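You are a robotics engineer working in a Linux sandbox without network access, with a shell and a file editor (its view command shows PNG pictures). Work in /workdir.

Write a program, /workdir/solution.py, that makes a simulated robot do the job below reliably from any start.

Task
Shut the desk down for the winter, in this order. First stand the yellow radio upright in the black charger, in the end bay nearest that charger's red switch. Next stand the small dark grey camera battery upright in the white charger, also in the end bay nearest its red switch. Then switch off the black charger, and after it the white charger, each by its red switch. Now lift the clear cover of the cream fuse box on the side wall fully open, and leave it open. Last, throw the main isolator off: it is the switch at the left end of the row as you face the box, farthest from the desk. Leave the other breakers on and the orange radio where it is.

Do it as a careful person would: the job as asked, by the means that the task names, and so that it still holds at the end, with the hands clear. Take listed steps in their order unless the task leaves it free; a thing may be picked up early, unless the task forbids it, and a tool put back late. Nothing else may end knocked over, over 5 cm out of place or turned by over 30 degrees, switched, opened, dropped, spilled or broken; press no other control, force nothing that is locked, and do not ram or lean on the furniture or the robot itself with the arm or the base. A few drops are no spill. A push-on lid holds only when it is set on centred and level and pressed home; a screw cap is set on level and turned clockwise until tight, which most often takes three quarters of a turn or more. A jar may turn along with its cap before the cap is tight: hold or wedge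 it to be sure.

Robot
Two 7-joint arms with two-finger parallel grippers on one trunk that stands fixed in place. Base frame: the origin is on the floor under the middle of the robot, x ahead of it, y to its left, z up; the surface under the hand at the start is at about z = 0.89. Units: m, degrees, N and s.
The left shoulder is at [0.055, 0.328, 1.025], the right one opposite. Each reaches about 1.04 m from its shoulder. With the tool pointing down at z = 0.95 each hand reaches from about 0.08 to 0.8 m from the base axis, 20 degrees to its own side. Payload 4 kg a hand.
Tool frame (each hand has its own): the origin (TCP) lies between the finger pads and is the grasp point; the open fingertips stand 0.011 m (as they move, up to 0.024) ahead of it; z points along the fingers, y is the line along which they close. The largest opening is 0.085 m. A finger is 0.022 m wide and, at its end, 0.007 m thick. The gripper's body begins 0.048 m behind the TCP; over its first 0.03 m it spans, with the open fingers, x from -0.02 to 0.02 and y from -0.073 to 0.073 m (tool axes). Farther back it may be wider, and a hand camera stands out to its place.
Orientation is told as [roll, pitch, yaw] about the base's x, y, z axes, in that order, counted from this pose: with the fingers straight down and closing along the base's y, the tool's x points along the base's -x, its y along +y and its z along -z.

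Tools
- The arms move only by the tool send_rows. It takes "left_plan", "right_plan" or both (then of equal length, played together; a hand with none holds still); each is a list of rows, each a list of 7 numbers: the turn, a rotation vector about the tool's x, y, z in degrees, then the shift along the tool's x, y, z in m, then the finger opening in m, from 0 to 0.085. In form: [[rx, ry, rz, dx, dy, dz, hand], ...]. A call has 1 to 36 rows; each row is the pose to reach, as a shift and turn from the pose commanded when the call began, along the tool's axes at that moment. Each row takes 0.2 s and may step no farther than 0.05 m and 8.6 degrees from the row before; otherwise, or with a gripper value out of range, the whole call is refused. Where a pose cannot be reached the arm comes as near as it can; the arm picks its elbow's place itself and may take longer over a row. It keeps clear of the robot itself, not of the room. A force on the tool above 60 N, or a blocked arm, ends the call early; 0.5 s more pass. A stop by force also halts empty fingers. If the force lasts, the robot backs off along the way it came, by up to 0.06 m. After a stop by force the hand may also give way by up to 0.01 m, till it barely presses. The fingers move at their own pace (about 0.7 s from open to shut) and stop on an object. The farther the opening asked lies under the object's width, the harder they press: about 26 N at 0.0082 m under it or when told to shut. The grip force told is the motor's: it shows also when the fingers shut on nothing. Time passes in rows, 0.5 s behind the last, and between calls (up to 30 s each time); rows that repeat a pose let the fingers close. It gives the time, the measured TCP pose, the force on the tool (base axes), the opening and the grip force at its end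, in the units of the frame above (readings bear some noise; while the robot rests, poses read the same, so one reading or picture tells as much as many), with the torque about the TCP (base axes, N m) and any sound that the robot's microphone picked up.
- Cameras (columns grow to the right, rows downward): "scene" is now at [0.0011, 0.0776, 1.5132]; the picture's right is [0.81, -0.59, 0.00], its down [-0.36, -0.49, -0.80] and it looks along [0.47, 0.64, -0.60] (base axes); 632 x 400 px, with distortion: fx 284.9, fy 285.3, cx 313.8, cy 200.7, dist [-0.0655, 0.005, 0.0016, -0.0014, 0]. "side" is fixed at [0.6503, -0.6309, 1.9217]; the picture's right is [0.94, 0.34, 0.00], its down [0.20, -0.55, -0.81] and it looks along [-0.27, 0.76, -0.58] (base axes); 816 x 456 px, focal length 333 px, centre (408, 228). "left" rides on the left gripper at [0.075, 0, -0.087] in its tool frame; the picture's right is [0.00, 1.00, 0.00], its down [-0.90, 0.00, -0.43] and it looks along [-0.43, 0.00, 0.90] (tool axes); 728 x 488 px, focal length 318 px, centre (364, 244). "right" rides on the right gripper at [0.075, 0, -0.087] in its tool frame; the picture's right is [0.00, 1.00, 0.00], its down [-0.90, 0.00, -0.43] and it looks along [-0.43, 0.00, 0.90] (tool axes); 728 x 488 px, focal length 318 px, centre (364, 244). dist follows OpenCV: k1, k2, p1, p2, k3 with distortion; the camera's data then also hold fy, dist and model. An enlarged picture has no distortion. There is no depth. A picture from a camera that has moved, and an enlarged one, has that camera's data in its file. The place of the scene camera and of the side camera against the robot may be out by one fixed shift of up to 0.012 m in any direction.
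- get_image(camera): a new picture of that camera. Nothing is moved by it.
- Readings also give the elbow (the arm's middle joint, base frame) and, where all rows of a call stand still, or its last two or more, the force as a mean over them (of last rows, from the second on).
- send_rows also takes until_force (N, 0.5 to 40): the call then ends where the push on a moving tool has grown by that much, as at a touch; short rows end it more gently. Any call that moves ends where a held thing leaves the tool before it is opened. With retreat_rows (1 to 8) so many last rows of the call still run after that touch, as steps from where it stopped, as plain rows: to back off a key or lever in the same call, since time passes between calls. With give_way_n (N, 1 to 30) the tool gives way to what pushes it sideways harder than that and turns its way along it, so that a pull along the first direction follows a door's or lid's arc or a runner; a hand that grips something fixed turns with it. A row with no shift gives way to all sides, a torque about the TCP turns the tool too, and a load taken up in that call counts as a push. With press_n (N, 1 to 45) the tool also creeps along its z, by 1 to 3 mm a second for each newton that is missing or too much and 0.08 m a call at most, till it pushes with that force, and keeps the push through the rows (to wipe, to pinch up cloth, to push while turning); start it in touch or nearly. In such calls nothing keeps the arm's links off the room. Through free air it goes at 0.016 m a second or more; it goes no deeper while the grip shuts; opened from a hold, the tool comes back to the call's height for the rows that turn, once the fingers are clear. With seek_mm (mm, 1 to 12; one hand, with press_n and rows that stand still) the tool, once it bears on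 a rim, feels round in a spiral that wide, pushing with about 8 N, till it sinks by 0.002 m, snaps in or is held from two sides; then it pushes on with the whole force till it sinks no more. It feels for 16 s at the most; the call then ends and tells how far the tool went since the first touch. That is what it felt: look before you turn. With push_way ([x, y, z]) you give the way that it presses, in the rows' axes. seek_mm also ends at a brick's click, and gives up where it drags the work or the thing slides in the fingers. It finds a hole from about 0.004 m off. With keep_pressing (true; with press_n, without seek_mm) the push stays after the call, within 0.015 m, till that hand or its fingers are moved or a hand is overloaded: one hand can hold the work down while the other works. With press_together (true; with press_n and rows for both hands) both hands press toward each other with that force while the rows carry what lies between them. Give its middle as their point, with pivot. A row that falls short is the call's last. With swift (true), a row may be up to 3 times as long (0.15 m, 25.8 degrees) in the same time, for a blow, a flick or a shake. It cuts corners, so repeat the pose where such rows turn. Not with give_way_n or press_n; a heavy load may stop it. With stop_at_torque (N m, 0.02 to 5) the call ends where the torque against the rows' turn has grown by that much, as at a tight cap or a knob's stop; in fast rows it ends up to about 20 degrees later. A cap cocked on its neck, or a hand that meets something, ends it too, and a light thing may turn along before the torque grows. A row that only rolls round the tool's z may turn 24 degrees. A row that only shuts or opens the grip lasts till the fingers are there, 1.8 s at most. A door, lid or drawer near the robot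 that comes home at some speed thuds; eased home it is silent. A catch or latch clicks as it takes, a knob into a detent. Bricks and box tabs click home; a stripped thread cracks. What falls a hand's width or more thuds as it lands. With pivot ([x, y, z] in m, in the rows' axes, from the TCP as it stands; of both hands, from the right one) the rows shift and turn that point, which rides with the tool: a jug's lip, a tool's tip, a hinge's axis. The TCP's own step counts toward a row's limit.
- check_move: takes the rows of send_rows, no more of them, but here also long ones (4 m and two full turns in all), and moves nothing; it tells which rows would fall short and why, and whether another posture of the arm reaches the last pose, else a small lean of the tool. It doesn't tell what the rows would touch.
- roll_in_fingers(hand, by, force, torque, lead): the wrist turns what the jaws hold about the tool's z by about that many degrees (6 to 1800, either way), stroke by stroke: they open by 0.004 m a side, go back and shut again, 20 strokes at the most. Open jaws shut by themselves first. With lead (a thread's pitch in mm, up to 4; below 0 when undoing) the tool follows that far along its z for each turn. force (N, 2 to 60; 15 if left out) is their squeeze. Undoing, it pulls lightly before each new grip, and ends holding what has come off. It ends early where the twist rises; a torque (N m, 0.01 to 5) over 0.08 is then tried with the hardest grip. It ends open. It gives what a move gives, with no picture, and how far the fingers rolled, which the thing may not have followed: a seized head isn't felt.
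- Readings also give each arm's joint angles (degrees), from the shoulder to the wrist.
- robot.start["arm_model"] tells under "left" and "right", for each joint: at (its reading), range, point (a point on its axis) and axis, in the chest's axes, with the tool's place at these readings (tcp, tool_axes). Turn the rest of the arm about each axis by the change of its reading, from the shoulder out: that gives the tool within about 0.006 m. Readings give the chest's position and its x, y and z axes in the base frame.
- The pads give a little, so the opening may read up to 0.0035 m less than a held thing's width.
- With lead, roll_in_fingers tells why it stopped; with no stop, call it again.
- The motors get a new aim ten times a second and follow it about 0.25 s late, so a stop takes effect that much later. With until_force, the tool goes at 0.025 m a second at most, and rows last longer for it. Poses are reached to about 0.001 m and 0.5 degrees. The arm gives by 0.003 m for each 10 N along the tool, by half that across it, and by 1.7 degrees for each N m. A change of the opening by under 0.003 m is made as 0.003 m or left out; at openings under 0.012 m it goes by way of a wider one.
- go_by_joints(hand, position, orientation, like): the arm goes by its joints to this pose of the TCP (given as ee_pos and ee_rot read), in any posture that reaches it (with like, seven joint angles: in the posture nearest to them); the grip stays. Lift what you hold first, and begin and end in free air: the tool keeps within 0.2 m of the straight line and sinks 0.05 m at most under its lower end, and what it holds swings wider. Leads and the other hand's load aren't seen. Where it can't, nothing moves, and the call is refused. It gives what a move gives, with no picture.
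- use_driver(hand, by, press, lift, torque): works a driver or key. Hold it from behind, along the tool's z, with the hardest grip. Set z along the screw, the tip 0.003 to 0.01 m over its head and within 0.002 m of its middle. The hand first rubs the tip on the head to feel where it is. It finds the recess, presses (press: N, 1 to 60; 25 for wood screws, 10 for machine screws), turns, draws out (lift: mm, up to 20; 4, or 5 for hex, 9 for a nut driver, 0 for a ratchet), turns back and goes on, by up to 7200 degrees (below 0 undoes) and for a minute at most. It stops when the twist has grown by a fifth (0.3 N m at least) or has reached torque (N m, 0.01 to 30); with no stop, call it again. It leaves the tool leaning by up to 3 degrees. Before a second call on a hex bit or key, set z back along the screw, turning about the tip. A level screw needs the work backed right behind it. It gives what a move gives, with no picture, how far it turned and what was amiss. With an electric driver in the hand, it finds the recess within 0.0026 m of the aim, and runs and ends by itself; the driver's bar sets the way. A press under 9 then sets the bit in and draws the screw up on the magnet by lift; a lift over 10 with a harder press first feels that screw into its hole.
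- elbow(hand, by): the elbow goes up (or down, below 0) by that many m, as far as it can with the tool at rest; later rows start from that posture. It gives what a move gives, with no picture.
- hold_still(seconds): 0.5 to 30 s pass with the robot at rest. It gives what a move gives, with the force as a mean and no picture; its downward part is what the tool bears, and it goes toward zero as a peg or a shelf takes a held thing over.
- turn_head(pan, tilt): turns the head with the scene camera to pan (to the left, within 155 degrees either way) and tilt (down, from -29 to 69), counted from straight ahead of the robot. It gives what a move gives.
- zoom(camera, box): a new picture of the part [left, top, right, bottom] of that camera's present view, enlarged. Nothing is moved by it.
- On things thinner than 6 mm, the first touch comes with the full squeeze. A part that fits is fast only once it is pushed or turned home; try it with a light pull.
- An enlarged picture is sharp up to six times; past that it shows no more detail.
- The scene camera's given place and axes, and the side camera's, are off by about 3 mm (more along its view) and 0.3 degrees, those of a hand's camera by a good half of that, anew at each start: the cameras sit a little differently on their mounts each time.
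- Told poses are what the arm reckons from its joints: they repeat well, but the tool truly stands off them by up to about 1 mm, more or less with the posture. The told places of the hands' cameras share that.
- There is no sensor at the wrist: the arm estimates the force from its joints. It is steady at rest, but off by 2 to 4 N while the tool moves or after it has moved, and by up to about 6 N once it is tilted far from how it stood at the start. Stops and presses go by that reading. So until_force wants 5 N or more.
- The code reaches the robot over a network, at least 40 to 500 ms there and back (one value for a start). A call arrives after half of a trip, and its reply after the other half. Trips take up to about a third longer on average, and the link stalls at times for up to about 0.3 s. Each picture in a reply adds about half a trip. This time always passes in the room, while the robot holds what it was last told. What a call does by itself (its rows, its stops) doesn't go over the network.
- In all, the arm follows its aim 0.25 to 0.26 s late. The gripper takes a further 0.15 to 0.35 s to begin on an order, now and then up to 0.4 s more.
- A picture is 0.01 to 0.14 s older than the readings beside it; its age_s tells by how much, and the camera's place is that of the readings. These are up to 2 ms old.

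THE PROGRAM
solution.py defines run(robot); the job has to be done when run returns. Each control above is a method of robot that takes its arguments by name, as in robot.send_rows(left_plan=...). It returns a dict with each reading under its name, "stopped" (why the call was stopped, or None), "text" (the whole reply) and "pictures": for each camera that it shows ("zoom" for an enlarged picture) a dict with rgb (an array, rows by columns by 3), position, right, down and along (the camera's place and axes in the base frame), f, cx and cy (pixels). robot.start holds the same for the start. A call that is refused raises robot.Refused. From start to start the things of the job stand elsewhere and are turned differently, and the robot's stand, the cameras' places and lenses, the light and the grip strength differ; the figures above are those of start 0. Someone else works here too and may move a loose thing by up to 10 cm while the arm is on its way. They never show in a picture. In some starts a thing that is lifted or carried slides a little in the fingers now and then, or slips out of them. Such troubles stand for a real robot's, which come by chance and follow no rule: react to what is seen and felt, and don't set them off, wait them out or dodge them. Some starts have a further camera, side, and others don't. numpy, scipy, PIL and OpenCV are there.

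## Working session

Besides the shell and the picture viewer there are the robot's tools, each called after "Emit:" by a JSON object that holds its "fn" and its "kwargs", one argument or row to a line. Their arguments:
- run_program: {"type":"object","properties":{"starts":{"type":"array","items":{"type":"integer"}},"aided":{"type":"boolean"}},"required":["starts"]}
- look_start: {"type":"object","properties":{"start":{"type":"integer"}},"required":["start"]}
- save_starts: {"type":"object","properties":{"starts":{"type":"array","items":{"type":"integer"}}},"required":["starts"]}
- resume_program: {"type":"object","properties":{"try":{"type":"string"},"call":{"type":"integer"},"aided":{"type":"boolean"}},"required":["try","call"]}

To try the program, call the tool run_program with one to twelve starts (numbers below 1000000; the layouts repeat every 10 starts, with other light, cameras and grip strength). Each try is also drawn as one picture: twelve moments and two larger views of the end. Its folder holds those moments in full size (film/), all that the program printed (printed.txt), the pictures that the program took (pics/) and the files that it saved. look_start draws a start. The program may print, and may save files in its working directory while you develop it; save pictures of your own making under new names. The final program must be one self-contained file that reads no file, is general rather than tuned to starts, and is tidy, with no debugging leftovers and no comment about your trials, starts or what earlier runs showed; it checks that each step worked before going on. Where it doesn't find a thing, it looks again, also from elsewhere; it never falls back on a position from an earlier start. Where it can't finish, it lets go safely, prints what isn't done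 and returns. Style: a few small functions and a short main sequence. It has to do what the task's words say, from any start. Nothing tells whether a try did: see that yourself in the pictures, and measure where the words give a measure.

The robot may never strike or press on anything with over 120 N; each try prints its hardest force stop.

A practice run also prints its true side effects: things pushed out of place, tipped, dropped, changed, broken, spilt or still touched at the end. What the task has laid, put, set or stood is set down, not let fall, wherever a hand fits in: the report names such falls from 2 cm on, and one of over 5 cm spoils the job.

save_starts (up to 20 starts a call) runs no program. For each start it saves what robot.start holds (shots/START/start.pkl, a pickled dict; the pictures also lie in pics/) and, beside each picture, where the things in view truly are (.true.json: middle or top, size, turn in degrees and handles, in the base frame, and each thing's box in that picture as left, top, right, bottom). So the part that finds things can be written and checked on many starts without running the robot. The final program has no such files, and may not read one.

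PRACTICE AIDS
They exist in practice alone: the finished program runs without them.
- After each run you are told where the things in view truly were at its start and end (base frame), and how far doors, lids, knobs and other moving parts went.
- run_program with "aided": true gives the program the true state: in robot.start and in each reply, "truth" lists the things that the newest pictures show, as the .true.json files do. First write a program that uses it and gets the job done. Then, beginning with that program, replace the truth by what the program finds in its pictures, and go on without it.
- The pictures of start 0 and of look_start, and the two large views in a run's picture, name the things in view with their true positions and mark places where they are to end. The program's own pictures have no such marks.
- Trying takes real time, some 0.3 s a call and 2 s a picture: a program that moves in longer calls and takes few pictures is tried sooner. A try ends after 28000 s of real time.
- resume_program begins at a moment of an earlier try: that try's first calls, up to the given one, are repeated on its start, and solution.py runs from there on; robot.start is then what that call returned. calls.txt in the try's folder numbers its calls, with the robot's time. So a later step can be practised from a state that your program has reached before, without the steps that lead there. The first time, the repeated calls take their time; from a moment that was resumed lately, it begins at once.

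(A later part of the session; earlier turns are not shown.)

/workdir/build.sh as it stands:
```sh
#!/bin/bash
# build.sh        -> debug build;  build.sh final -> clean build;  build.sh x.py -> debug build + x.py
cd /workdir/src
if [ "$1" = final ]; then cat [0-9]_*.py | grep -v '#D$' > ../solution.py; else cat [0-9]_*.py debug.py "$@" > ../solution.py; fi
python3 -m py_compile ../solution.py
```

```bash
cd /workdir; cat src/3_arm.py src/4_things.py
```

```text
# ---------------------------------------------------------------- the arms

RANDOM = np.random.default_rng(0)
LINK_RADII = np.array([0.055, 0.055, 0.055, 0.078, 0.055, 0.055, 0.055, 0.068])
Option = namedtuple("Option", "cost poses note")


def tip(opening):
    """How far the fingertips stand ahead of the TCP."""
    return np.sqrt(0.057 ** 2 - (opening / 2 - 0.005) ** 2) - 0.033


def hand_balls(opening):
    """Rows of x, y, z and radius that wrap the gripper, its camera and the wrist."""
    y, z = opening / 2, tip(opening)
    half = [(x, y + 0.004, z - back, 0.005) for x in (-0.0075, 0.0075) for back in (0.0035, 0.016, 0.03)]
    half += [(x, y + 0.014, z - 0.046, 0.014) for x in (-0.008, 0.008)]
    half += [(0, 0.03 + y * 0.6, -0.04, 0.022), (0, 0.046 + y * 0.25, -0.062, 0.024),
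             (0, 0.02, -0.075, 0.028), (0.057, 0.03, -0.152, 0.026)]
    middle = [(0, 0, -back, 0.044) for back in (0.105, 0.14, 0.18, 0.22)]
    middle += [(0, 0, -0.265, 0.052), (0.085, 0, -0.097, 0.025), (0.055, 0, -0.105, 0.018)]
    return np.array(half + [(x, -y, z, r) for x, y, z, r in half] + middle)


def detours(start, goals, spread):
    """For each goal, a way to it by two random poses; some ways turn the long way round."""
    ways = through(np.stack([np.broadcast_to(start, goals.shape), goals], 1), 3)
    vias = (len(goals), 2)
    scatter = RANDOM.normal(size=(len(goals), 1, 6)) + 0.5 * RANDOM.normal(size=(*vias, 6))
    scatter *= spread * RANDOM.random((len(goals), 1, 1)) * [30, 30, 50, 0.12, 0.12, 0.12]
    scatter[..., 2] += np.outer(RANDOM.choice([0, 0, 0, 0, -1, 1], len(goals)), [120, 240])
    ways[:, :2, :3, :3] = (moved(np.eye(4), scatter) @ ways[:, :2])[..., :3, :3]
    ways[:, :2, :3, 3] += scatter[..., 3:]
    return ways


class Arm:
    """One arm's kinematics (for many postures at once) and its moves."""

    def __init__(self, robot, readings, hand):
        self.robot, self.readings, self.hand, self.opening = robot, readings, hand, 0.085
        model = readings["arm_model"][hand]
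        chest = shift(*readings["chest position"])
        chest[:3, :3] = np.transpose(readings["chest axes"])
        self.zero = np.radians(model["at"])
        self.low, self.high = np.radians(model["range"]).T
        self.points = place(chest, model["point"])
        self.axes = np.array([chest[:3, :3] @ axis / np.linalg.norm(axis) for axis in model["axis"]])
        self.tool = chest @ shift(*model["tcp"])
        self.tool[:3, :3] = chest[:3, :3] @ np.transpose(model["tool_axes"])
        self.lens = View(readings["pictures"][hand])
        self.eye = np.linalg.inv(self.pose) @ self.lens.pose

    def read(self, name):
        return self.readings[f"{self.hand}_{name}"]

    @property
    def posture(self):
        return np.radians(self.read("joint angles"))

    @property
    def pose(self):
        return shift(*self.read("ee_pos")) @ turn("xyz", *self.read("ee_rot")) @ aim(0, 0)

    def forward(self, q):
        """Tool poses, joint points and joint axes."""
        chain, points, axes = np.tile(np.eye(4), (len(q), 1, 1)), [], []
        for point, axis, angle in zip(self.points, self.axes, (q - self.zero).T):
            points.append(place(chain, point))
            axes.append(chain[:, :3, :3] @ axis)
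            chain[:, :3, :3] = chain[:, :3, :3] @ Rotation.from_rotvec(np.outer(angle, axis)).as_matrix()
            chain[:, :3, 3] = points[-1] - chain[:, :3, :3] @ point
        return chain @ self.tool, np.stack(points, 1), np.stack(axes, 1)

    def track(self, q, goals):
        """The least joint moves from q to near goals, as the arm makes them, and by how much they miss."""
        for _ in range(3):
            tools, points, axes = self.forward(q)
            spin = Rotation.from_matrix(goals[:, :3, :3] @ tools[:, :3, :3].swapaxes(1, 2)).as_rotvec()
            miss = np.c_[goals[:, :3, 3] - tools[:, :3, 3], 0.3 * spin]
            rates = np.concatenate([np.cross(axes, tools[:, None, :3, 3] - points), 0.3 * axes], 2)
            step = rates @ np.linalg.solve(rates.swapaxes(1, 2) @ rates + 1e-4 * np.eye(6), miss[..., None])
            q = q + step[..., 0]
        return q, np.linalg.norm(miss, axis=1)

    def spans(self, poses):
        """Whether the arm is long enough for all these tool poses."""
        return np.linalg.norm(place(np.array(poses), [0, 0, -0.3095]) - self.points[1], axis=1).max() < 0.73

    def balls(self, q):
        """Centres of the balls that wrap the links, and of those that wrap the hand."""
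        tools, points, _ = self.forward(q)
        shoulder, elbow, wrist = points[:, 1], points[:, 3], points[:, 5]
        links = [shoulder + (elbow - shoulder) * k for k in (0.4, 0.6, 0.8, 1)]
        links += [elbow + (wrist - elbow) * k for k in (0.25, 0.5, 0.75, 1)]
        return np.stack(links, 1), place(tools, hand_balls(self.opening)[:, :3])

    def margins(self, q, boxes, hand_boxes):
        """How far the joints are from their stops, and the arm from the boxes and from itself."""
        links, hand = self.balls(q)
        radii = hand_balls(self.opening)[:, 3]
        own = (np.linalg.norm(hand[:, :, None] - links[:, None, :3], axis=-1) - radii[:, None] - 0.06).min((1, 2))
        room = np.min([own, gap(links, LINK_RADII, boxes), gap(hand, radii, hand_boxes)], 0)
        return np.minimum(q - self.low, self.high - q).min(1), room

    def follow(self, q, cost, paths, boxes, hand_boxes):
        """The postures at the paths' ends, and the cost of getting there: infinite where it cannot be done."""
        q, cost, worst = q.copy(), cost.copy(), np.zeros(len(q))
        alive = np.flatnonzero(cost < np.inf)
        slack_now, room_now = self.margins(self.posture[None], boxes, hand_boxes)
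        for count, goals in enumerate(paths.swapaxes(0, 1)):
            if not len(alive):
                break
            after, miss = self.track(q[alive], goals[alive])
            slack, room = self.margins(after, boxes, hand_boxes)
            swing = np.abs(after - q[alive])
            good = (miss < 0.002) & (swing.max(1) < 0.5) & (slack > min(0.09, slack_now[0] + 0.01 * (count - 1)))
            good &= room > min(0.012, room_now[0] + 0.002 * (count - 1))
            strain = 2 * np.exp(-slack.clip(0) / 0.12) + 2 * np.exp(-room.clip(0) / 0.02) + swing.max(1)
            worst[alive] = np.maximum(worst[alive], strain)
            cost[alive] += np.where(good, 0.06 * swing.sum(1) + 0.02 * strain, np.inf)
            q[alive] = after
            alive = alive[good]
        return q, cost + worst

    def send(self, poses, pace=0.035, **limits):
        """Move through the poses along straight lines; tells why it stopped early, if it did."""
        path = [self.pose]
        for pose in poses:
            angle, distance = apart(path[-1], pose)
            path += list(through([path[-1], pose], 1 + int(max(distance / pace, angle / 7))))
        for first in range(0, len(path) - 1, 36):
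            rows = difference(path[first], np.array(path[first + 1:first + 37])).tolist()
            plan = {f"{self.hand}_plan": [row + [self.opening] for row in rows]}
            self.readings.update(self.robot.send_rows(**plan, **limits))
            if self.readings["stopped"]:
                break
        return self.readings["stopped"]

    def move(self, *poses, **limits):
        """Move through the poses and make sure of having arrived."""
        stopped = self.send(poses, **limits)
        angle, distance = apart(self.pose, poses[-1])
        if stopped or distance > 0.008 or angle > 3:
            raise Trouble(stopped or f"the {self.hand} hand fell {distance:.3f} m short")

    def grip(self, opening):
        if abs(opening - self.opening) > 0.001:
            self.opening = float(opening)
            self.readings.update(self.robot.send_rows(**{f"{self.hand}_plan": [[0] * 6 + [self.opening]] * 6}))

    def holds(self, width):
        return abs(self.read("gripper_width") - width) < 0.005

    def view(self, point=None, size=None):
        """The hand camera's picture: all of it, or a part of about that size around a point."""
        if point is None:
            return self.lens.zoom(self.robot, self.hand)
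        seen = place(np.linalg.inv(self.pose @ self.eye), point)
        middle = self.lens.pixels(place(self.lens.pose, seen))
        return self.lens.zoom(self.robot, self.hand, middle, size * self.lens.focus / seen[2] / self.lens.size[1])

    def gaze(self, point, distance, attitude):
        """The tool pose with that attitude from which the camera has the point in sight, clear of the fingers."""
        return shift(*point) @ attitude @ shift(0.3 * distance, 0, -0.95 * distance) @ shift(*-self.eye[:3, 3])


class Cell:
    """The robot with both its arms, and what they must not touch."""

    def __init__(self, robot, things):
        self.robot, self.readings, self.things = robot, dict(robot.start), list(things)
        self.arms = [Arm(robot, self.readings, hand) for hand in ("left", "right")]
        self.lens = View(self.readings["pictures"]["scene"])
        self.body = [box(BASE, (-0.1, -0.01), (-0.045, 0.045), (0, 1.5)),
                     box(BASE, (-0.17, 0.06), (-0.115, 0.115), (1.44, 1.7))]
        self.body += [box(shift(*arm.points[0]), (-0.05, 0.05), (-0.05, 0.05), (-0.5, 0.18)) for arm in self.arms]
        self.side_wall = None
        self.desk = [box(BASE, ALL, ALL, (0, DESK))]
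        self.room = [box(BASE, (0.15, 2), ALL, (0, DESK + 0.2)), box(BASE, (0.62, 2), ALL, ALL),
                     box(BASE, ALL, (0.8, 2), ALL), box(BASE, ALL, (-2, -0.8), ALL)]

    def view(self, pan, tilt):
        """The enlarged middle of what the head sees in that direction."""
        self.readings.update(self.robot.turn_head(pan=float(pan), tilt=float(tilt)))
        return self.lens.zoom(self.robot, "scene", share=0.5)

    def loose(self, *left_out):
        return [thing for thing in self.things if isinstance(thing, Thing) and thing not in left_out]

    def boxes(self, *left_out):
        known = [thing for thing in self.things if thing.pose is not None and thing not in left_out]
        return self.room + [solid for thing in known for solid in thing.solids()]

    def risk(self, poses, balls, *left_out):
        """A cost for how near balls that ride on the tool come to anything; infinite if they touch it."""
        centres = place(through(poses, 12), balls[:, :3])
        desk, room = (gap(centres, balls[:, 3], boxes).min() for boxes in (self.desk, self.boxes(*left_out)))
        return 4 * np.exp(-room / 0.012) if min(desk, room) > 0 else np.inf

    def rest_of_robot(self, arm):
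        other = self.arms[arm is self.arms[0]]
        links, hand = other.balls(other.posture[None])
        return self.body + [(shift(*centre), np.full(3, 0.07)) for centre in (*links[0], *hand[0, [0, 12, -3, -5, -7]])]

    def choose(self, options, arms, avoid):
        """The best option that an arm can get to and go through: (arm, way there, posture there, option)."""
        options, best = sorted((one for one in options if one.cost < np.inf), key=lambda one: one.cost), (np.inf,)
        for effort, spread in enumerate((0.5, 1, 1.5, 2, 2, 2.5, 2, 2.5)):
            for arm in arms:
                near = [option for option in options if arm.spans(option.poses)][:12 + 6 * effort]
                if not near:
                    continue
                which = np.arange(600) % len(near)
                poses = np.array([option.poses for option in near])
                ways = detours(arm.pose, poses[which, 0], spread)
                robot = self.rest_of_robot(arm)
                boxes = robot + self.desk + self.boxes()
                q, cost = np.tile(arm.posture, (600, 1)), np.array([option.cost for option in near], float)[which]
                q, cost = arm.follow(q, cost, through(np.insert(ways, 0, arm.pose, 1), 10), boxes, boxes)
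                paths = through(np.insert(poses, 0, poses[:, 0], 1), 9)[which, 8:]
                cost = arm.follow(q, cost, paths, boxes + list(avoid), robot)[1]
                k = cost.argmin()
                if cost[k] < best[0]:
                    best = (cost[k], arm, ways[k], q[k], near[which[k]])
            if options and best[0] - options[0].cost < 3 + 1.5 * effort:
                break
        if len(best) == 1:
            raise OutOfReach("it is out of reach")
        print(f"   plan {best[1].hand} e{effort} cost {best[0]:.1f} own {best[4].cost:.1f}/{options[0].cost:.1f} of {len(options)}")  #D
        return best[1:]

    def begin(self, options, opening, arms=None, avoid=()):
        """Choose among the options and take that arm to the first pose: (arm, the option's note)."""
        options = list(options)
        for _ in range(3):
            arm, way, posture, option = self.choose(options, arms or self.arms, avoid)
            arm.grip(opening)
            arm.move(*way)
            if np.abs(arm.posture - posture).max() > 0.1: print("   off by", np.degrees(arm.posture - posture).round())  #D
            if np.abs(arm.posture - posture).max() < 0.25:
                break
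        return arm, option.note

    def rest(self):
        """Take the arms aside, out of the head's sight of the desk."""
        for arm in self.arms:
            spot = shift(0.12, 0.6 * np.sign(arm.points[1, 1]), 1.2)
            if apart(arm.pose, spot)[1] > 0.05:
                options = [Option(0, [spot @ aim(azimuth, 0)], None) for azimuth in range(0, 360, 45)]
                with suppress(OutOfReach):
                    self.begin(options, arm.opening, [arm], [box(BASE, (0.27, 1), (-0.45, 0.45), (1, 2))])


# ---------------------------------------------------------------- the things

@dataclass(eq=False)
class Thing:
    """A loose box with rounded edges. Its frame is at the middle of its foot: x across its thickness, z up."""
    name: str
    colour: callable    # of a view: its mask
    tone: callable      # of a view: an image that falls off at its edges
    size: tuple         # thickness, width and height of the body
    rounding: float
    cap: tuple          # the same for what stands on top of it: the aerial, or the tab
    cap_colour: callable
    least_score: float
    holds: tuple = ()   # tilts of the fingers, how far their tips go past its axis, and how far below its top
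    pose: np.ndarray = None

    def corners(self, inset=0.0):
        x, y, z = self.size
        return np.array(list(product((inset - x / 2, x / 2 - inset), (inset - y / 2, y / 2 - inset), (inset, z - inset))))

    def points(self):
        x, y, z = self.size
        return np.array(list(product((-x / 2, x / 2), np.linspace(-y / 2, y / 2, 4), np.linspace(0, z, 4))))

    def middle(self, pose=None):
        return place(self.pose if pose is None else pose, [0, 0, self.size[2] / 2])

    def solids(self, pose=None, spare=0.004):
        (x, y, z), (cap_x, cap_y, cap_z) = self.size, self.cap
        return [box(self.pose if pose is None else pose, (-a / 2 - spare, a / 2 + spare), (-b / 2 - spare, b / 2 + spare), (0, c + spare))
                for a, b, c in ((x, y, z), (cap_x, cap_y, z + cap_z))]

    def outline(self, view, pose):
        """Points on the body's outline as the camera sees it, and the outward normals there."""
        corners, points, normals = place(pose, self.corners(self.rounding)), [], []
        for a, b in ((a, a + bit) for a in range(8) for bit in (1, 2, 4) if not a & bit):
            normal = np.cross(corners[a] - view.origin, corners[b] - view.origin)
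            normal *= np.sign(normal @ (view.origin - self.middle(pose))) / np.linalg.norm(normal)
            if ((corners - view.origin) @ normal).max() < 1e-9:
                count = int(40 * dist(corners[a], corners[b]) / sum(self.size)) + 2
                points += list(np.linspace(corners[a], corners[b], count) + self.rounding * normal)
                normals += [normal] * count
        return np.array(points), np.array(normals)

    def trace(self, view, pose, frame, spreads, reach):
        """The pose near the given one that fits the edges in the picture, and the share of the outline that they bear out."""
        tone, pixel = self.tone(view), dist(view.origin, self.middle(pose)) / view.focus
        for span in (max(reach, 3 * pixel), max(reach / 2, 3 * pixel), 3 * pixel):
            points, normals = self.outline(view, pose)
            offsets = np.arange(-span, span, pixel / 3)
            inner, outer = (view.at(tone, points[:, None] + (offsets + side)[:, None] * normals[:, None])
                            for side in (-1.5 * pixel, 1.5 * pixel))
            falls = (inner - outer) * (outer > 0)
            sharp = falls.max(1) > 0.12
            edges, own = points + normals * offsets[falls.argmax(1), None], place(np.linalg.inv(pose), points)

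            def misses(trial):
                return ((place(trial, own) - edges) * normals).sum(1)

            pose = settle(pose, frame, spreads, lambda trial: sharp * misses(trial) / (span / 4))
        return pose, np.mean(sharp & (np.abs(misses(pose)) < 0.8 * pixel + 0.0003))

    def capped(self, view, pose):
        """How much of the cap's colour shows where the cap is in that pose."""
        spots = [[(0, y, self.size[2] + z) for z in self.cap[2] * np.linspace(0.3, 0.8, 6)]
                 for y in self.cap[1] * np.linspace(-0.4, 0.4, 5)]
        return view.at(self.cap_colour(view), place(pose, spots)).mean(1).max()

    def resting(self, view, blob):
        """For each way of resting on the desk, the pose that fits a blob best, if any does."""
        (x, y, z), normals, corners = self.size, view.tangents(blob), self.corners(self.rounding)

        def misses(trial):
            return (((place(trial, corners) - view.origin) @ normals.T).max(0) + self.rounding) / 0.001

        for attitude, level in ((BASE, z / 2), (turn("y", 90), x / 2), (turn("x", 90), y / 2)):
            frame = shift(*view.meet(blob.middle, [0, 0, DESK + level]))
            guesses = [frame @ turn("z", azimuth) @ attitude @ shift(z=-z / 2) for azimuth in (0, 60, 120)]
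            if min(np.abs(misses(guess)).mean() for guess in guesses) < 250 * y:
                fits = [settle(guess, frame, [0, 0, 60, 0.05, 0.05, 0], misses) for guess in guesses]
                pose = min(fits, key=lambda trial: np.abs(misses(trial)).sum())
                flipped = pose @ shift(z=z) @ np.linalg.inv(attitude) @ turn("z", 180) @ attitude
                if np.abs(misses(pose)).mean() < 100 * y:
                    yield pose if attitude is BASE else max(pose, flipped, key=lambda trial: self.capped(view, trial))

    def find(self, view):
        """Look for it on the desk."""
        record("find", self.name, self.pose)  #D
        wood, fits = view.wood(), []
        for pose in (pose for blob in view.blobs(self.colour(view), 60) for pose in self.resting(view, blob)):
            ring = [(*self.middle(pose)[:2] + 0.07 * np.array([np.cos(a), np.sin(a)]), DESK) for a in range(19)]
            if view.at(wood, np.array(ring)).mean() > 0.25:
                pose, share = self.trace(view, pose, shift(*self.middle(pose)), [0, 0, 10, 0.005, 0.005, 0], 0.004)
                fits.append((share * (0.5 + 0.1 * pose[2, 2] + 0.4 * self.capped(view, pose)), pose))
        score, pose = max(fits, key=lambda fit: fit[0], default=(0, None))
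        if fits: print(f"   {self.name}: score {score:.2f}", tell(pose), sorted(round(float(m), 2) for m, _ in fits)[::-1][:4])  #D
        if score > self.least_score:
            self.pose = pose
        return score > self.least_score


@dataclass(eq=False)
class Charger:
    """Its frame is on the floor of the end bay by the switch: x to the back, y along the row of bays."""
    name: str
    pitch: float
    rim: float          # the height of the bays' collars
    depth: float        # their outer size from front to back
    pivot: tuple        # of the switch
    pose: np.ndarray = None
    load: Thing = None
    FLOOR = DESK + 0.025

    def lamps(self):
        return np.array([(-0.0315, k * self.pitch, -0.0025) for k in range(4)])

    def solids(self):
        """The body, the collars, the switch and what stands in the bay."""
        x, y, _ = self.pivot
        return [box(self.pose, (-0.086, 0.046), (y - 0.032, 3 * self.pitch - y + 0.032), (-0.025, -0.003)),
                box(self.pose, (-self.depth / 2, self.depth / 2), (-0.42 * self.pitch, 3.42 * self.pitch), (0, self.rim)),
                box(self.pose, (x - 0.016, x + 0.016), (y - 0.008, y + 0.008), (0, 0.021)),
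                *(self.load.solids(self.pose) if self.load else ())]

    def lean(self, view, pose):
        """How far behind its pivot the middle of the red switch stands; None if it is not in sight."""
        middle = place(pose, self.pivot) + [0, 0, 0.013]
        for blob in view.blobs(view.hued(-15, 11, 0.55), 12):
            offset = (view.meet(blob.middle, middle) - middle) @ pose[:3, :3]
            if np.linalg.norm(offset) < 0.015:
                return offset[0]

    def find(self, view):
        """Look for a row of lamps at this charger's pitch with the red switch by its first."""
        level = [0, 0, self.FLOOR + self.lamps()[0, 2]]
        mask = cv2.dilate(view.lamps().astype(np.uint8), np.ones((5, 5)))
        spots = np.array([view.meet(blob.middle, level) for blob in view.blobs(mask, 1)])
        for a, b, k in product(spots, spots, range(3)):
            if abs(np.linalg.norm(b - a) / self.pitch - 1) < 0.13:
                pose = shift(*a) @ turn("z", bearing(b - a) - 90) @ shift(*-self.lamps()[k])
                pose = self.measure(view, pose, 3)
                if pose is not None and self.lean(view, pose) is not None:
                    self.pose = pose
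                    return True
        return False

    def refit(self, view):
        """Measure it afresh from close by."""
        record("refit", self.name, self.pose)  #D
        pose = self.measure(view, self.pose, 2)
        if pose is not None:
            self.pose = pose
        elif not self.find(view):
            raise Trouble(f"the {self.name} is not where it was")

    def holds(self, view, thing):
        """Whether the thing shows upright on the floor of the end bay."""
        record("holds", thing.name, self.pose)  #D
        pose, share = thing.trace(view, self.pose, self.pose, [3, 3, 3, 0.003, 0.003, 0.004], 0.006)
        print(f"   holds {share:.2f}", difference(self.pose, pose).round(4).tolist())  #D
        return share > 0.35 and apart(self.pose, pose)[1] < self.rim / 2

    def measure(self, view, pose, least):
        """Its pose, measured near the given one by the lamps that show whole; None if too few do."""
        spots = view.meet(np.argwhere(view.lamps())[:, ::-1], place(pose, self.lamps()[0]))
        spots, lamps, pixels = place(np.linalg.inv(pose), spots), [], []
        for lamp in self.lamps():
            near = spots[np.linalg.norm(spots - lamp, axis=1) < 0.5 * self.pitch]
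            if len(near) > 3 and 0.0052 < near[:, 1].std() < 0.009 and near[:, 0].std() < 0.004:
                lamps.append(lamp)
                pixels.append(view.pixels(place(pose, near.mean(0))))
                STATE.setdefault("stds", []).append((near[:, 1].std(), near[:, 0].std(), dist(view.origin, pose[:3, 3])))  #D
        if len(lamps) >= least:
            def errors(trial):
                return (view.pixels(place(trial, lamps)) - pixels).ravel() / 0.4

            pose = settle(pose, pose, [0, 0, 10, 0.05, 0.05, 0.002], errors)
            print(f"   {self.name}: {len(lamps)} lamps, err {np.abs(errors(pose)).max():.1f}", tell(pose))  #D
            return pose if np.abs(errors(pose)).max() < 6 else None


@dataclass(eq=False)
class FuseBox:
    """Its frame is at the middle of the cover's hinge: x into the wall, y to the left, z up."""
    name: str = "fuse box"
    pose: np.ndarray = None
    is_open: bool = False
    LEVER = np.array([-0.024, 0.116, -0.041])

    def solids(self):
        """The room that the cover may take."""
        return [box(self.pose, (-0.15, 0), (-0.15, 0.15), (-0.015 if self.is_open else -0.145, 0.08))]

    def lever(self, view, pose):
        """Where the red lever shows, from its place when on; None if it is not in sight."""
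        middle = place(pose, self.LEVER)
        for blob in view.blobs(view.reddish(), 25):
            spots = (view.meet(blob.pixels, middle, pose[:3, 0]) - middle) @ pose[:3, :3]
            if np.linalg.norm(spots.mean(0)) < 0.03 and 0.018 < np.ptp(spots[:, 1]) < 0.045 and np.ptp(spots[:, 2]) < 0.04:
                return spots.mean(0)

    def shows(self, view, pose):
        """Whether the lever is there, with the even, pale strip of the case above the darker cover."""
        strip, panel = (view.at(view.value, place(pose, [(0, y, z) for y in np.linspace(0.05, 0.12, 8) for z in zs]))
                        for zs in ((0.015, 0.03), (-0.07, -0.08)))
        low, middle, high = np.percentile(strip, (25, 50, 75))
        cased = self.is_open or (low > 0.7 * high and middle > 1.1 * np.median(panel) > 0)
        return cased and self.lever(view, pose) is not None

    def find(self, views, wall):
        """Look for a red patch that two pictures agree on; the wall's frame tells how the box is turned."""
        earlier = []
        for view in views:
            rays = [view.rays(blob.middle) for blob in view.blobs(view.reddish(), 25)[:25]]
            for (other, other_ray), ray in product(earlier, rays):
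                if ray @ other_ray < np.cos(np.radians(17)):
                    point, miss = crossing(np.array([view.origin, other.origin]), np.array([ray, other_ray]))
                    pose = shift(*point - wall[:3, 3]) @ wall @ shift(*-self.LEVER)
                    if miss < 0.004 and self.shows(view, pose) and self.shows(other, pose):
                        self.pose = pose
                        return True
            earlier += [(view, ray) for ray in rays]
        return False


def loose_things():
    radio = dict(size=(0.034, 0.056, 0.115), rounding=0.008, cap=(0.012, 0.042, 0.069), cap_colour=View.dark_grey,
                 least_score=0.35)
    return (Thing("yellow radio", View.yellow, View.vividness, holds=((45, 52, 60, 70), (0.006,), 0.036), **radio),
            Thing("orange radio", View.orange, View.vividness, **radio),
            Thing("battery", View.dark_grey, View.darkness, (0.013, 0.034, 0.042), 0.002, (0.002, 0.013, 0.006),
                  lambda view: view.hued(5, 28, 0.6), 0.6, holds=((25, 35, 45, 58), (0.004, -0.001), 0.014)))


def chargers():
    return (Charger("black charger", 0.085, 0.020, 0.049, (-0.064, -0.023, -0.003)),
            Charger("white charger", 0.062, 0.017, 0.028, (-0.064, -0.011, -0.003)))
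```

```bash
cd /workdir; cat src/5_steps.py; cat src/debug.py
```

```text
# ---------------------------------------------------------------- looking round

def hand_views(cell, sights, distance):
    """Pictures by a hand, one for each (point, attitudes to choose from) that is within reach."""
    for point, attitudes in sights:
        gazes = [Option(0.2 * k, [cell.arms[0].gaze(point, distance, one)], None) for k, one in enumerate(attitudes)]
        with suppress(OutOfReach):
            arm, _ = cell.begin(gazes, 0.085)
            yield arm.view()


def head_views(cell, hints):
    """Pictures of the desk by the head, nearest to the hints first."""
    def remoteness(tile):
        way = turn("yz", tile[1], tile[0])[:3, 0]
        return min(dist(cell.lens.origin + way * (DESK - cell.lens.origin[2]) / way[2], hint) for hint in hints)

    cell.rest()
    for pan, tilt in sorted(product(range(-62, 63, 25), (36, 54)), key=remoteness):
        yield cell.view(pan, tilt)


def overhead_views(cell, hints):
    """Pictures of the desk by a hand, from above and from sides that the head does not see."""
    sights = [((*hint[:2], DESK), [aim(bearing(hint) + side * angle, 0) for angle in (135, 100, 170, 60)])
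              for hint in hints for side in (1, -1)]
    return hand_views(cell, sights, 0.4)


def survey(cell, needed, sweeps=(head_views, overhead_views)):
    """Find the needed things afresh, and keep track of the other loose ones."""
    missing = [*needed, *cell.loose(*needed)]
    hints = [thing.pose[:3, 3] for thing in missing if thing.pose is not None] or [(0.6, 0, DESK)]
    for sweep in sweeps:
        for view in sweep(cell, hints):
            missing = [thing for thing in missing if not thing.find(view)]
            if not any(thing in needed or thing.pose is None for thing in missing):
                return
        hints = [thing.pose[:3, 3] for thing in (*missing, *cell.things) if thing.pose is not None][:4] or hints
    if missing[0] in needed:
        raise Trouble(f"the {missing[0].name} is nowhere to be seen")


def keep_out(black, white):
    """The walls, the cabinet and the cluttered end of the desk, placed by the chargers between them."""
    return [box(black.pose, (0.1, 2), ALL, ALL), box(black.pose, (-0.04, 2), (-0.17, 2), (0.325, 2)),
            box(black.pose, (-0.85, 2), (0.36, 2), ALL), box(white.pose, (-0.45, 2), (-2, -0.14), (-1, 0.2))]


def take_stock(cell, black, white):
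    survey(cell, [black, white])
    cell.room, cell.side_wall = keep_out(black, white), black.pose @ shift(y=0.4) @ turn("z", 90)


# ---------------------------------------------------------------- standing things in their bays

def holds(thing):
    """Ways to take a thing by its narrow sides: (cost, the side that the hand comes from, the tool in its frame)."""
    tilts, reaches, bite = thing.holds
    for side, tilt, reach in product((0, 180), tilts, reaches):
        tips = turn("z", side) @ shift(reach, 0, thing.size[2] - bite) @ aim(0, tilt)
        yield (tilt - tilts[0]) / 15 + (reaches[0] - reach) * 200, side, tips @ shift(z=-tip(thing.size[1]))


Transfer = namedtuple("Transfer", "bay side hold height sidestep")
Route = namedtuple("Route", "look take lift carry pause hover seat leave")


def route(start, plan):
    """The tool's poses on the way from the thing to the bay."""
    pause = plan.bay @ shift(-0.075, -plan.sidestep, 0.04)
    carry = shift(z=max(0, DESK + plan.height - pause[2, 3])) @ pause
    spots = [carry, pause] + [plan.bay @ shift(x, 0, z) for x, z in ((0, 0.033), (0, 0), (-0.02, 0.07))]
    take = start @ plan.hold
    return Route(take @ shift(z=-0.1), take, shift(z=plan.height) @ take,
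                 *(spot @ turn("z", -plan.side) @ plan.hold for spot in spots))


def transfers(cell, thing, start, bays):
    """The options for taking a thing from the start pose to one of the bays."""
    width = thing.size[1]
    for bay, (cost, side, hold), height, sidestep in product(bays, holds(thing), (0.015, 0.06, 0.21), (0, 0.04)):
        plan = Transfer(bay, side, hold, height, sidestep)
        way = route(start, plan)
        if any(arm.spans(way) for arm in cell.arms):
            load = np.insert(place(np.linalg.inv(hold), thing.points()), 3, 0.004, 1)
            cost += 10 * height + 5 * sidestep + cell.risk(way[:2], hand_balls(width + 0.029), thing)
            cost += cell.risk(way[2:5], np.r_[hand_balls(width), load], thing)
            cost += cell.risk(way[4:], hand_balls(width + 0.016), thing)
            yield Option(cost, way, plan)


def waysides(cell, thing, bay):
    """The free spots on the desk from which the thing can best be taken to the bay."""
    spots = [bay @ shift(x, y, DESK - bay[2, 3]) @ turn("z", azimuth)
             for x, y, azimuth in product((-0.18, -0.27, -0.36), (-0.2, -0.1, 0, 0.1), (0, 40))]
    spots = [spot for spot in spots if gap(place(spot, thing.points()), 0, cell.boxes(thing)) > 0.03]
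    costs = [min([np.inf] + [one.cost for one in transfers(cell, thing, spot, [bay])]) for spot in spots]
    return [spots[k] for k in np.argsort(costs)[:6] if costs[k] < np.inf]


def approach(cell, arm, thing, hold):
    """Go in to the thing with the open hand, watching it on the way; tells whether it stayed as expected."""
    for back in (0.045, 0):
        expected = thing.pose
        found = thing.find(arm.view(thing.middle(), 0.2)) or thing.find(arm.view())
        thing.pose = min(thing.pose, thing.pose @ turn("z", 180), key=lambda pose: apart(expected, pose)[0])
        check(thing.name, thing.pose)  #D
        if not found or (apart(expected, thing.pose) > (20, 0.03)).any():
            print("Trouble (minor):", "moved" if found else "not found", thing.name)  #D
            arm.move(shift(z=0.06) @ arm.pose)
            if not found:
                survey(cell, [thing], (overhead_views, head_views))
            return False
        take = thing.pose @ hold
        arm.move(take @ shift(z=-back - 0.035), take @ shift(z=-back), pace=0.015)
    return True


def pick_up(cell, thing, bays):
    """Take the thing in a hold that suits one of the bays: (arm, plan)."""
    for _ in range(3):
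        arm, plan = cell.begin(transfers(cell, thing, thing.pose, bays), thing.size[1] + 0.029)
        if approach(cell, arm, thing, plan.hold):
            arm.grip(thing.size[1] - 0.012)
            return arm, plan
    raise Trouble(f"the {thing.name} is not where it was")


def check_grip(arm, thing):
    if not arm.holds(thing.size[1]):
        raise Trouble(f"the {thing.name} is not in the fingers")


def seen_hold(arm, thing, hold):
    """The tool's pose in the held thing's frame, as the hand's camera shows it."""
    check_grip(arm, thing)
    pose = arm.pose @ np.linalg.inv(hold)
    view = arm.view(thing.middle(pose), thing.size[2] + 0.05)
    check(thing.name, pose)  #D
    record("held", thing.name, pose, arm.pose)  #D
    pose, share = thing.trace(view, pose, arm.pose, [0, 3, 0, 0.003, 0.002, 0.003], 0.007)
    print(f"   held {share:.2f}")  #D
    if share < 0.45:
        raise Trouble(f"the {thing.name} has slipped in the fingers")
    check(thing.name, pose)  #D
    return np.linalg.inv(pose) @ arm.pose


def lower(arm, seat, depth):
    """Lower the held thing until something bears it; tells how far above the seat the tool is then."""
    arm.send([shift(z=-depth) @ seat], pace=0.003, until_force=7)
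    return arm.pose[2, 3] - seat[2, 3]


def insert(arm, thing, plan, charger):
    """From the pause before the bay: measure, go over it and lower the thing to its floor."""
    hold = plan.hold
    for nudge in (0, 0.002, -0.002, 0.004):
        hold = seen_hold(arm, thing, hold)
        charger.refit(arm.view())
        check(charger.name, charger.pose)  #D
        pause, seat = arm.pose, charger.pose @ shift(nudge) @ turn("z", -plan.side) @ hold
        arm.move(shift(z=charger.rim + 0.01) @ seat, pace=0.015)
        height = lower(arm, seat, 0.008)
        print(f"   seated {height * 1000:.1f} F {arm.read('contact_force')}")  #D
        check_grip(arm, thing)
        if height < charger.rim / 2:
            return
        arm.move(shift(z=0.02) @ arm.pose, pause)
    raise Trouble(f"the {thing.name} does not go into its bay")


def set_down(arm, thing, plan):
    """From the pause before a spot on the desk: stand the thing there."""
    seat = plan.bay @ turn("z", -plan.side) @ seen_hold(arm, thing, plan.hold)
    arm.move(shift(z=0.02) @ seat)
    lower(arm, seat, 0.012)


def put_back(arm, way):
    """Return what is held to where it was taken."""
    if apart(arm.pose, way.take)[1] > 0.02:
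        arm.send([shift(z=max(0, way.carry[2, 3] - arm.pose[2, 3])) @ arm.pose, way.lift], until_force=20)
    lower(arm, way.take, 0.012)


def transfer(cell, thing, bays, put, *where):
    """Carry the thing to one of the bays and put it there, or else put it back; then let go."""
    arm, plan = pick_up(cell, thing, bays)
    way = route(thing.pose, plan)
    try:
        check_grip(arm, thing)
        arm.move(way.lift, way.carry, way.pause)
        put(arm, thing, plan, *where)
        thing.pose = plan.bay
    except Trouble:
        if arm.holds(thing.size[1]):
            put_back(arm, way)
        raise
    finally:
        arm.grip(thing.size[1] + 0.016)
        arm.send([shift(z=0.06) @ arm.pose @ shift(z=-0.025)], pace=0.015)
    return arm


def dock(cell, thing, charger):
    survey(cell, [thing])
    try:
        arm = transfer(cell, thing, [charger.pose], insert, charger)
    except OutOfReach:
        transfer(cell, thing, waysides(cell, thing, charger.pose), set_down)
        arm = transfer(cell, thing, [charger.pose], insert, charger)
    if not charger.holds(arm.view(), thing):
        raise Trouble(f"the {thing.name} does not stand in its bay")
    cell.things.remove(thing)
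    charger.load = thing


# ---------------------------------------------------------------- the chargers' switches

def stroke(charger, attitude):
    """The way of the shut fingers: look, come in behind the switch, draw it forward and lift off."""
    tips = place(attitude, list(product((-0.011, 0.011), (-0.007, 0.007), (tip(0),))))
    edge = tips[tips[:, 2] < tips[:, 2].min() + 0.001]
    edge = edge[edge[:, 0] < edge[:, 0].min() + 0.001].mean(0)
    frame = charger.pose @ shift(*charger.pivot) @ shift(*-edge)
    spots = ((0.012, 0.045), (0.017, 0.01), (0.004, 0.013), (-0.007, 0.014), (-0.007, 0.05))
    poses = [frame @ shift(x, 0, z) @ attitude for x, z in spots]
    return [shift(z=0.02) @ poses[0] @ shift(z=-0.06), *poses]


def strokes(cell, charger):
    for azimuth, tilt in product((0, -20, 20), (25, 32, 40, 50)):
        poses = stroke(charger, aim(azimuth, tilt))
        cost = abs(azimuth) / 10 + (tilt - 25) / 20 + cell.risk(poses, hand_balls(0), charger)
        yield Option(cost, poses, aim(azimuth, tilt))


def is_off(arm, charger):
    view = arm.view()
    charger.refit(view)
    lean = charger.lean(view, charger.pose)
    check(charger.name, charger.pose); print(f"   lean {lean}")  #D
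    if lean is None:
        raise Trouble(f"the switch of the {charger.name} is not in sight")
    return lean < 0


def switch_off(cell, charger):
    arm, attitude = cell.begin(strokes(cell, charger), 0)
    for _ in range(4):
        if is_off(arm, charger):
            return
        look, over, behind, *pull, _ = stroke(charger, attitude)
        arm.move(over)
        if not arm.send([behind], pace=0.005, until_force=10):
            arm.send(pull, pace=0.003, until_force=20)
        arm.move(shift(z=0.035) @ arm.pose, look)
    raise Trouble(f"the {charger.name} stays on")


# ---------------------------------------------------------------- the fuse box

def wall_sights(cell):
    """Spots along the side wall, starting opposite the robot."""
    spots = place(cell.side_wall, list(product((0,), np.arange(0.3, 1, 0.15), (0.42, 0.58))))
    facing = turn("z", bearing(cell.side_wall[:3, 0]))
    attitudes = [facing @ aim(azimuth, tilt) for azimuth in (-20, -35, 0) for tilt in (75, 90, 60)]
    return [(spot, attitudes) for spot in sorted(spots, key=lambda spot: dist(spot, (0, 0, 1.45)))]


def locate(cell, fuse_box):
    """Find the fuse box, and measure it from close by."""
    if fuse_box.pose is None and not fuse_box.find(hand_views(cell, wall_sights(cell), 0.34), cell.side_wall):
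        raise Trouble("the fuse box is nowhere to be seen")
    check(fuse_box.name, fuse_box.pose)  #D
    lever, facing = place(fuse_box.pose, fuse_box.LEVER), turn("z", bearing(cell.side_wall[:3, 0]))
    ways = ((-20, 105), (-25, 70), (0, 105), (-40, 90), (0, 70), (20, 105))
    if not fuse_box.find(hand_views(cell, [(lever, [facing @ aim(*way)]) for way in ways], 0.3), cell.side_wall):
        fuse_box.pose = None
        raise Trouble("the fuse box is not where it seemed")
    check(fuse_box.name, fuse_box.pose)  #D


def hook(fuse_box, attitude, angle):
    """The pose in which the shut fingertips bear the cover's lower edge at that angle."""
    risen = min(1, angle / 60)
    edge = place(turn("y", angle), [-0.023 - 0.02 * risen, 0, -0.126 + 0.009 * risen])
    return fuse_box.pose @ shift(*edge) @ attitude @ shift(0.011, 0, -tip(0))


def lifts(fuse_box):
    for azimuth, tilt in product((0, -20, 20, -40), (110, 100, 120)):
        arc = [hook(fuse_box, aim(azimuth, tilt), angle) for angle in (0, 50, 105)]
        under = shift(z=-0.035) @ arc[0]
        poses = [shift(z=-0.01) @ under @ shift(z=-0.07), under, *arc]
        yield Option(abs(azimuth) / 30 + abs(tilt - 110) / 20, poses, (aim(azimuth, tilt), poses))


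def open_cover(cell, fuse_box):
    locate(cell, fuse_box)
    arm, (attitude, poses) = cell.begin(lifts(fuse_box), 0)
    arm.move(*poses[1:3], pace=0.01, until_force=15)
    arm.move(*(hook(fuse_box, attitude, angle) for angle in range(10, 90, 10)), until_force=20)
    stopped = arm.send([hook(fuse_box, attitude, angle) for angle in (90, 100, 108)], pace=0.003, until_force=8)
    short = apart(arm.pose, hook(fuse_box, attitude, 100))[1]
    print(f"   cover {bool(stopped)} {short:.4f}", arm.read("contact_force")); check("cover")  #D
    arm.move(shift(z=-0.06) @ arm.pose @ shift(z=-0.05))
    if not stopped or short > 0.014:
        raise Trouble("the cover did not come to its stop")
    fuse_box.is_open = True


def thrust(fuse_box, attitude):
    """The way of the shut fingers: look, come in over the lever, press it down and draw back."""
    spots = ((-0.12, 0), (-0.04, 0.016), (0.002, 0.016), (0.002, -0.016))
    frame = fuse_box.pose @ shift(*fuse_box.LEVER)
    return [frame @ shift(x, 0.001, z) @ attitude @ shift(-0.011, 0, -tip(0)) for x, z in spots]


def throw_isolator(cell, fuse_box):
    locate(cell, fuse_box)
    attitudes = [(abs(azimuth) / 10 + abs(tilt - 100) / 10, aim(azimuth, tilt))
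                 for azimuth, tilt in product((0, -15, 15), (100, 90))]
    arm, attitude = cell.begin([Option(cost, thrust(fuse_box, one), one) for cost, one in attitudes], 0)
    look, before, over, down = thrust(fuse_box, attitude)
    for _ in range(3):
        offset = fuse_box.lever(arm.view(), fuse_box.pose)
        print("   lever", offset); check("breaker")  #D
        if offset is None:
            raise Trouble("the isolator is not in sight")
        if offset[2] < -0.007:
            return
        arm.move(before)
        if not arm.send([over], pace=0.005, until_force=8):
            arm.send([down], pace=0.003, until_force=15)
        arm.move(arm.pose @ shift(z=-0.04), look)
    raise Trouble("the isolator stays on")


# ---------------------------------------------------------------- the job

def attempt(cell, step, *things):
    """Try a step a few times; tells whether it worked."""
    for _ in range(5):
        try:
            step(cell, *things)
            return True
        except (Trouble, cell.robot.Refused) as trouble:
            print(f"Trouble: {trouble}.")
    return False


def run(robot):
    (yellow, orange, battery), (black, white), fuse_box = loose_things(), chargers(), FuseBox()
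    cell = Cell(robot, [yellow, orange, battery, black, white, fuse_box])
    watch(cell)  #D
    steps = [("find the chargers", take_stock, black, white),
             ("stand the yellow radio in the black charger", dock, yellow, black),
             ("stand the battery in the white charger", dock, battery, white),
             ("switch off the black charger", switch_off, black),
             ("switch off the white charger", switch_off, white),
             ("open the fuse box", open_cover, fuse_box),
             ("throw the main isolator off", throw_isolator, fuse_box)]
    while steps and attempt(cell, *steps[0][1:]):
        print(f"Done: {steps.pop(0)[0]}.")
    for words, *_ in steps:
        print(f"Not done: {words}.")
    finish()  #D


import builtins, pickle, time
LOG, STATE = [], {}
def print(*a, **k):
    """all to log.txt, only the main lines to the console"""
    text = ' '.join(str(x) for x in a)
    if STATE.get('cell'):
        with open('log.txt', 'a') as f: f.write(f"{STATE['cell'].readings.get('clock', 0):6.1f} {text}\n")
        if text.startswith(('Trouble', 'Not done')): builtins.print(text[:150])
    else: builtins.print(text, **k)
def tell(pose):
    return f"[{pose[0,3]:.4f} {pose[1,3]:.4f} {pose[2,3]:.4f}] yaw {bearing(pose[:3,1]):.1f} tilt {np.degrees(np.arccos(pose[2,2].clip(-1,1))):.1f}"
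def watch(cell):
    STATE['cell'] = cell; STATE['t'] = time.time(); open('log.txt', 'w').close()
NAMES = {'yellow radio': 'beach radio', 'battery': 'camera battery', 'black charger': 'radio charger switch', 'white charger': 'camera battery charger switch',
         'fuse box': 'fuse box main breaker', 'cover': 'fuse box cover', 'breaker': 'fuse box main breaker'}
def check(name, pose=None):
    """compare with the truth (aided only)"""
    cell = STATE.get('cell')
    if cell is None or 'truth' not in cell.robot.start: return
    truth = [t for t in STATE['truth'] if t['name'] == NAMES[name]]
    if not truth: return print(f"      ? {name} not in view")
    if pose is None: return print(f"      = {name} now {truth[0].get('now')}")
    if 'pivot' in truth[0]:
        t = truth[0]; local = {'black charger': (-0.064, -0.023, -0.003), 'white charger': (-0.064, -0.011, -0.003), 'fuse box': (-0.006, 0.116, -0.051)}[name]
        err = (place(pose, local) - t['pivot']) @ pose[:3, :3] * 1000
        yaw = (bearing(pose[:3, 1]) - bearing(t['axis']) + 90) % 180 - 90
        return print(f"      = {name} err {err.round(1)} yaw {yaw:.1f} now {t['now']}")
    t = min(truth, key=lambda t: dist(t['centre'], pose[:3, 3]))
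    mid = place(pose, [0, 0, 0.092 if 'radio' in name else 0.021])
    err = (mid - t['centre']) @ pose[:3, :3] * 1000
    print(f"      = {name} err {err.round(1)} yaw {(bearing(pose[:3, 1]) - t['yaw'] + 90) % 180 - 90:.1f} tilt {np.degrees(np.arccos(pose[2,2].clip(-1,1))):.1f}/{t.get('tilt')} foot {t['foot_top_z'][0]}")
def finish():
    print(f"end real {time.time() - STATE['t']:.0f}")
def noted(reply):
    STATE['truth'] = reply.get('truth') or []; STATE['n'] = STATE.get('n', -1) + 1
def record(kind, name, *data):
    if STATE.get('cell'):
        LOG.append((STATE['n'], kind, name, data, STATE['truth']))
        with open('record.pkl', 'wb') as f: pickle.dump(LOG, f)
```

```bash
cd /workdir; ./build.sh; ls runs | tail -3
```

```text
013_start41
013_start42
013_start44
```

Emit:
{"fn": "run_program", "kwargs": {
  "starts": [50],
  "aided": true
}}

```text
start 50: the program ran to its end; ended at 253 s after 150 calls; force stops 0; side effects: none; picture: runs/014_start50/film.png
truly, at the start (base frame, m): beach radio middle [0.435, 0.308, 0.982], turned -131.0 degrees; radio charger slot four top [0.698, 0.443, 0.915], turned -90.0 degrees; camera battery middle [0.278, 0.19, 0.911], turned 109.0 degrees; camera battery charger slot four top [0.698, 0.077, 0.915], turned -90.0 degrees; radio charger switch middle [0.639, 0.42, 0.922], turned to 50.0 degrees (shut 0.0, open 50.0); camera battery charger switch middle [0.639, 0.066, 0.922], turned to 50.0 degrees (shut 0.0, open 50.0); fuse box cover middle [0.1, 0.825, 1.407], turned to -0.0 degrees (shut 0.0, open 100.0); fuse box main breaker middle [-0.016, 0.841, 1.431], turned to 28.0 degrees (shut -28.0, open 28.0); rubber stamp middle [0.388, -0.25, 0.929], turned -90.0 degrees; small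 pot for sun cream middle [0.488, -0.38, 0.923], turned 61.0 degrees; beach radio middle [0.478, 0.52, 0.982], turned -95.0 degrees; lantern crank middle [0.628, -0.194, 1.061], turned to 0.0 degrees (shut 0.0, open 360.0); brass token middle [0.412, -0.52, 0.895], turned -91.0 degrees; brass token middle [0.449, -0.52, 0.895], turned -88.0 degrees; lantern switch middle [0.543, -0.185, 0.911], turned to -0.0 degrees (shut 0.0, open 50.0); brass token middle [0.485, -0.52, 0.895], turned -94.0 degrees
truly, at the end (base frame, m): beach radio middle [0.699, 0.443, 1.007], turned -90.0 degrees; radio charger slot four top [0.698, 0.443, 0.915], turned -90.0 degrees; camera battery middle [0.697, 0.078, 0.936], turned 90.0 degrees; camera battery charger slot four top [0.698, 0.077, 0.915], turned -90.0 degrees; radio charger switch middle [0.639, 0.42, 0.922], turned to 50.0 degrees (shut 0.0, open 50.0); camera battery charger switch middle [0.639, 0.066, 0.922], turned to 50.0 degrees (shut 0.0, open 50.0); fuse box cover middle [0.1, 0.825, 1.407], turned to -0.0 degrees (shut 0.0, open 100.0); beach radio middle [0.478, 0.52, 0.982], turned -95.0 degrees; radio charger middle [0.678, 0.57, 0.911], turned -90.0 degrees; first aid cabinet door middle [0.706, 0.499, 1.48], turned to 0.0 degrees (shut 0.0, open 105.0); radio charger plug middle [0.838, 0.5, 1.03], turned -90.0 degrees; brass token middle [0.413, -0.592, 0.895], turned -88.0 degrees; coin middle [0.412, -0.64, 0.895], turned -90.0 degrees; brass token middle [0.413, -0.556, 0.895], turned -89.0 degrees; coin middle [0.412, -0.678, 0.895], turned -90.0 degrees; brass token middle [0.412, -0.52, 0.895], turned -91.0 degrees
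truly, parts that move: radio charger switch turns from 0 (shut) to 50 (open) degrees: 50 at the start, 50 to 50 on the way, 50 at the end; camera battery charger switch turns from 0 (shut) to 50 (open) degrees: 50 at the start, 50 to 50 on the way, 50 at the end; fuse box cover turns from 0 (shut) to 100 (open) degrees: -0 at the start, -0 to -0 on the way, -0 at the end; fuse box main breaker turns from -28 (shut) to 28 (open) degrees: 28 at the start, 28 to 28 on the way, 28 at the end; lantern crank turns from 0 (shut) to 360 (open) degrees: 0 at the start, 0 to 0 on the way, 0 at the end; lantern switch turns from 0 (shut) to 50 (open) degrees: -0 at the start, -0 to -0 on the way, -0 at the end; fuse box lights breaker turns from -28 (shut) to 28 (open) degrees: 28 at the start, 28 to 28 on the way, 28 at the end; keys drawer of the desk slides from 0 (shut) to 420 (open) mm: 0 at the start, 0 to 0 on the way, 0 at the end
Trouble: the battery does not stand in its bay.
Trouble: the battery is nowhere to be seen.
Trouble: the battery is nowhere to be seen.
Trouble: the battery is nowhere to be seen.
Trouble: the battery is nowhere to be seen.
Not done: stand the battery in the white charger.
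Not done: switch off the black charger.
Not done: switch off the white charger.
Not done: open the fuse box.
Not done: throw the main isolator off.
```

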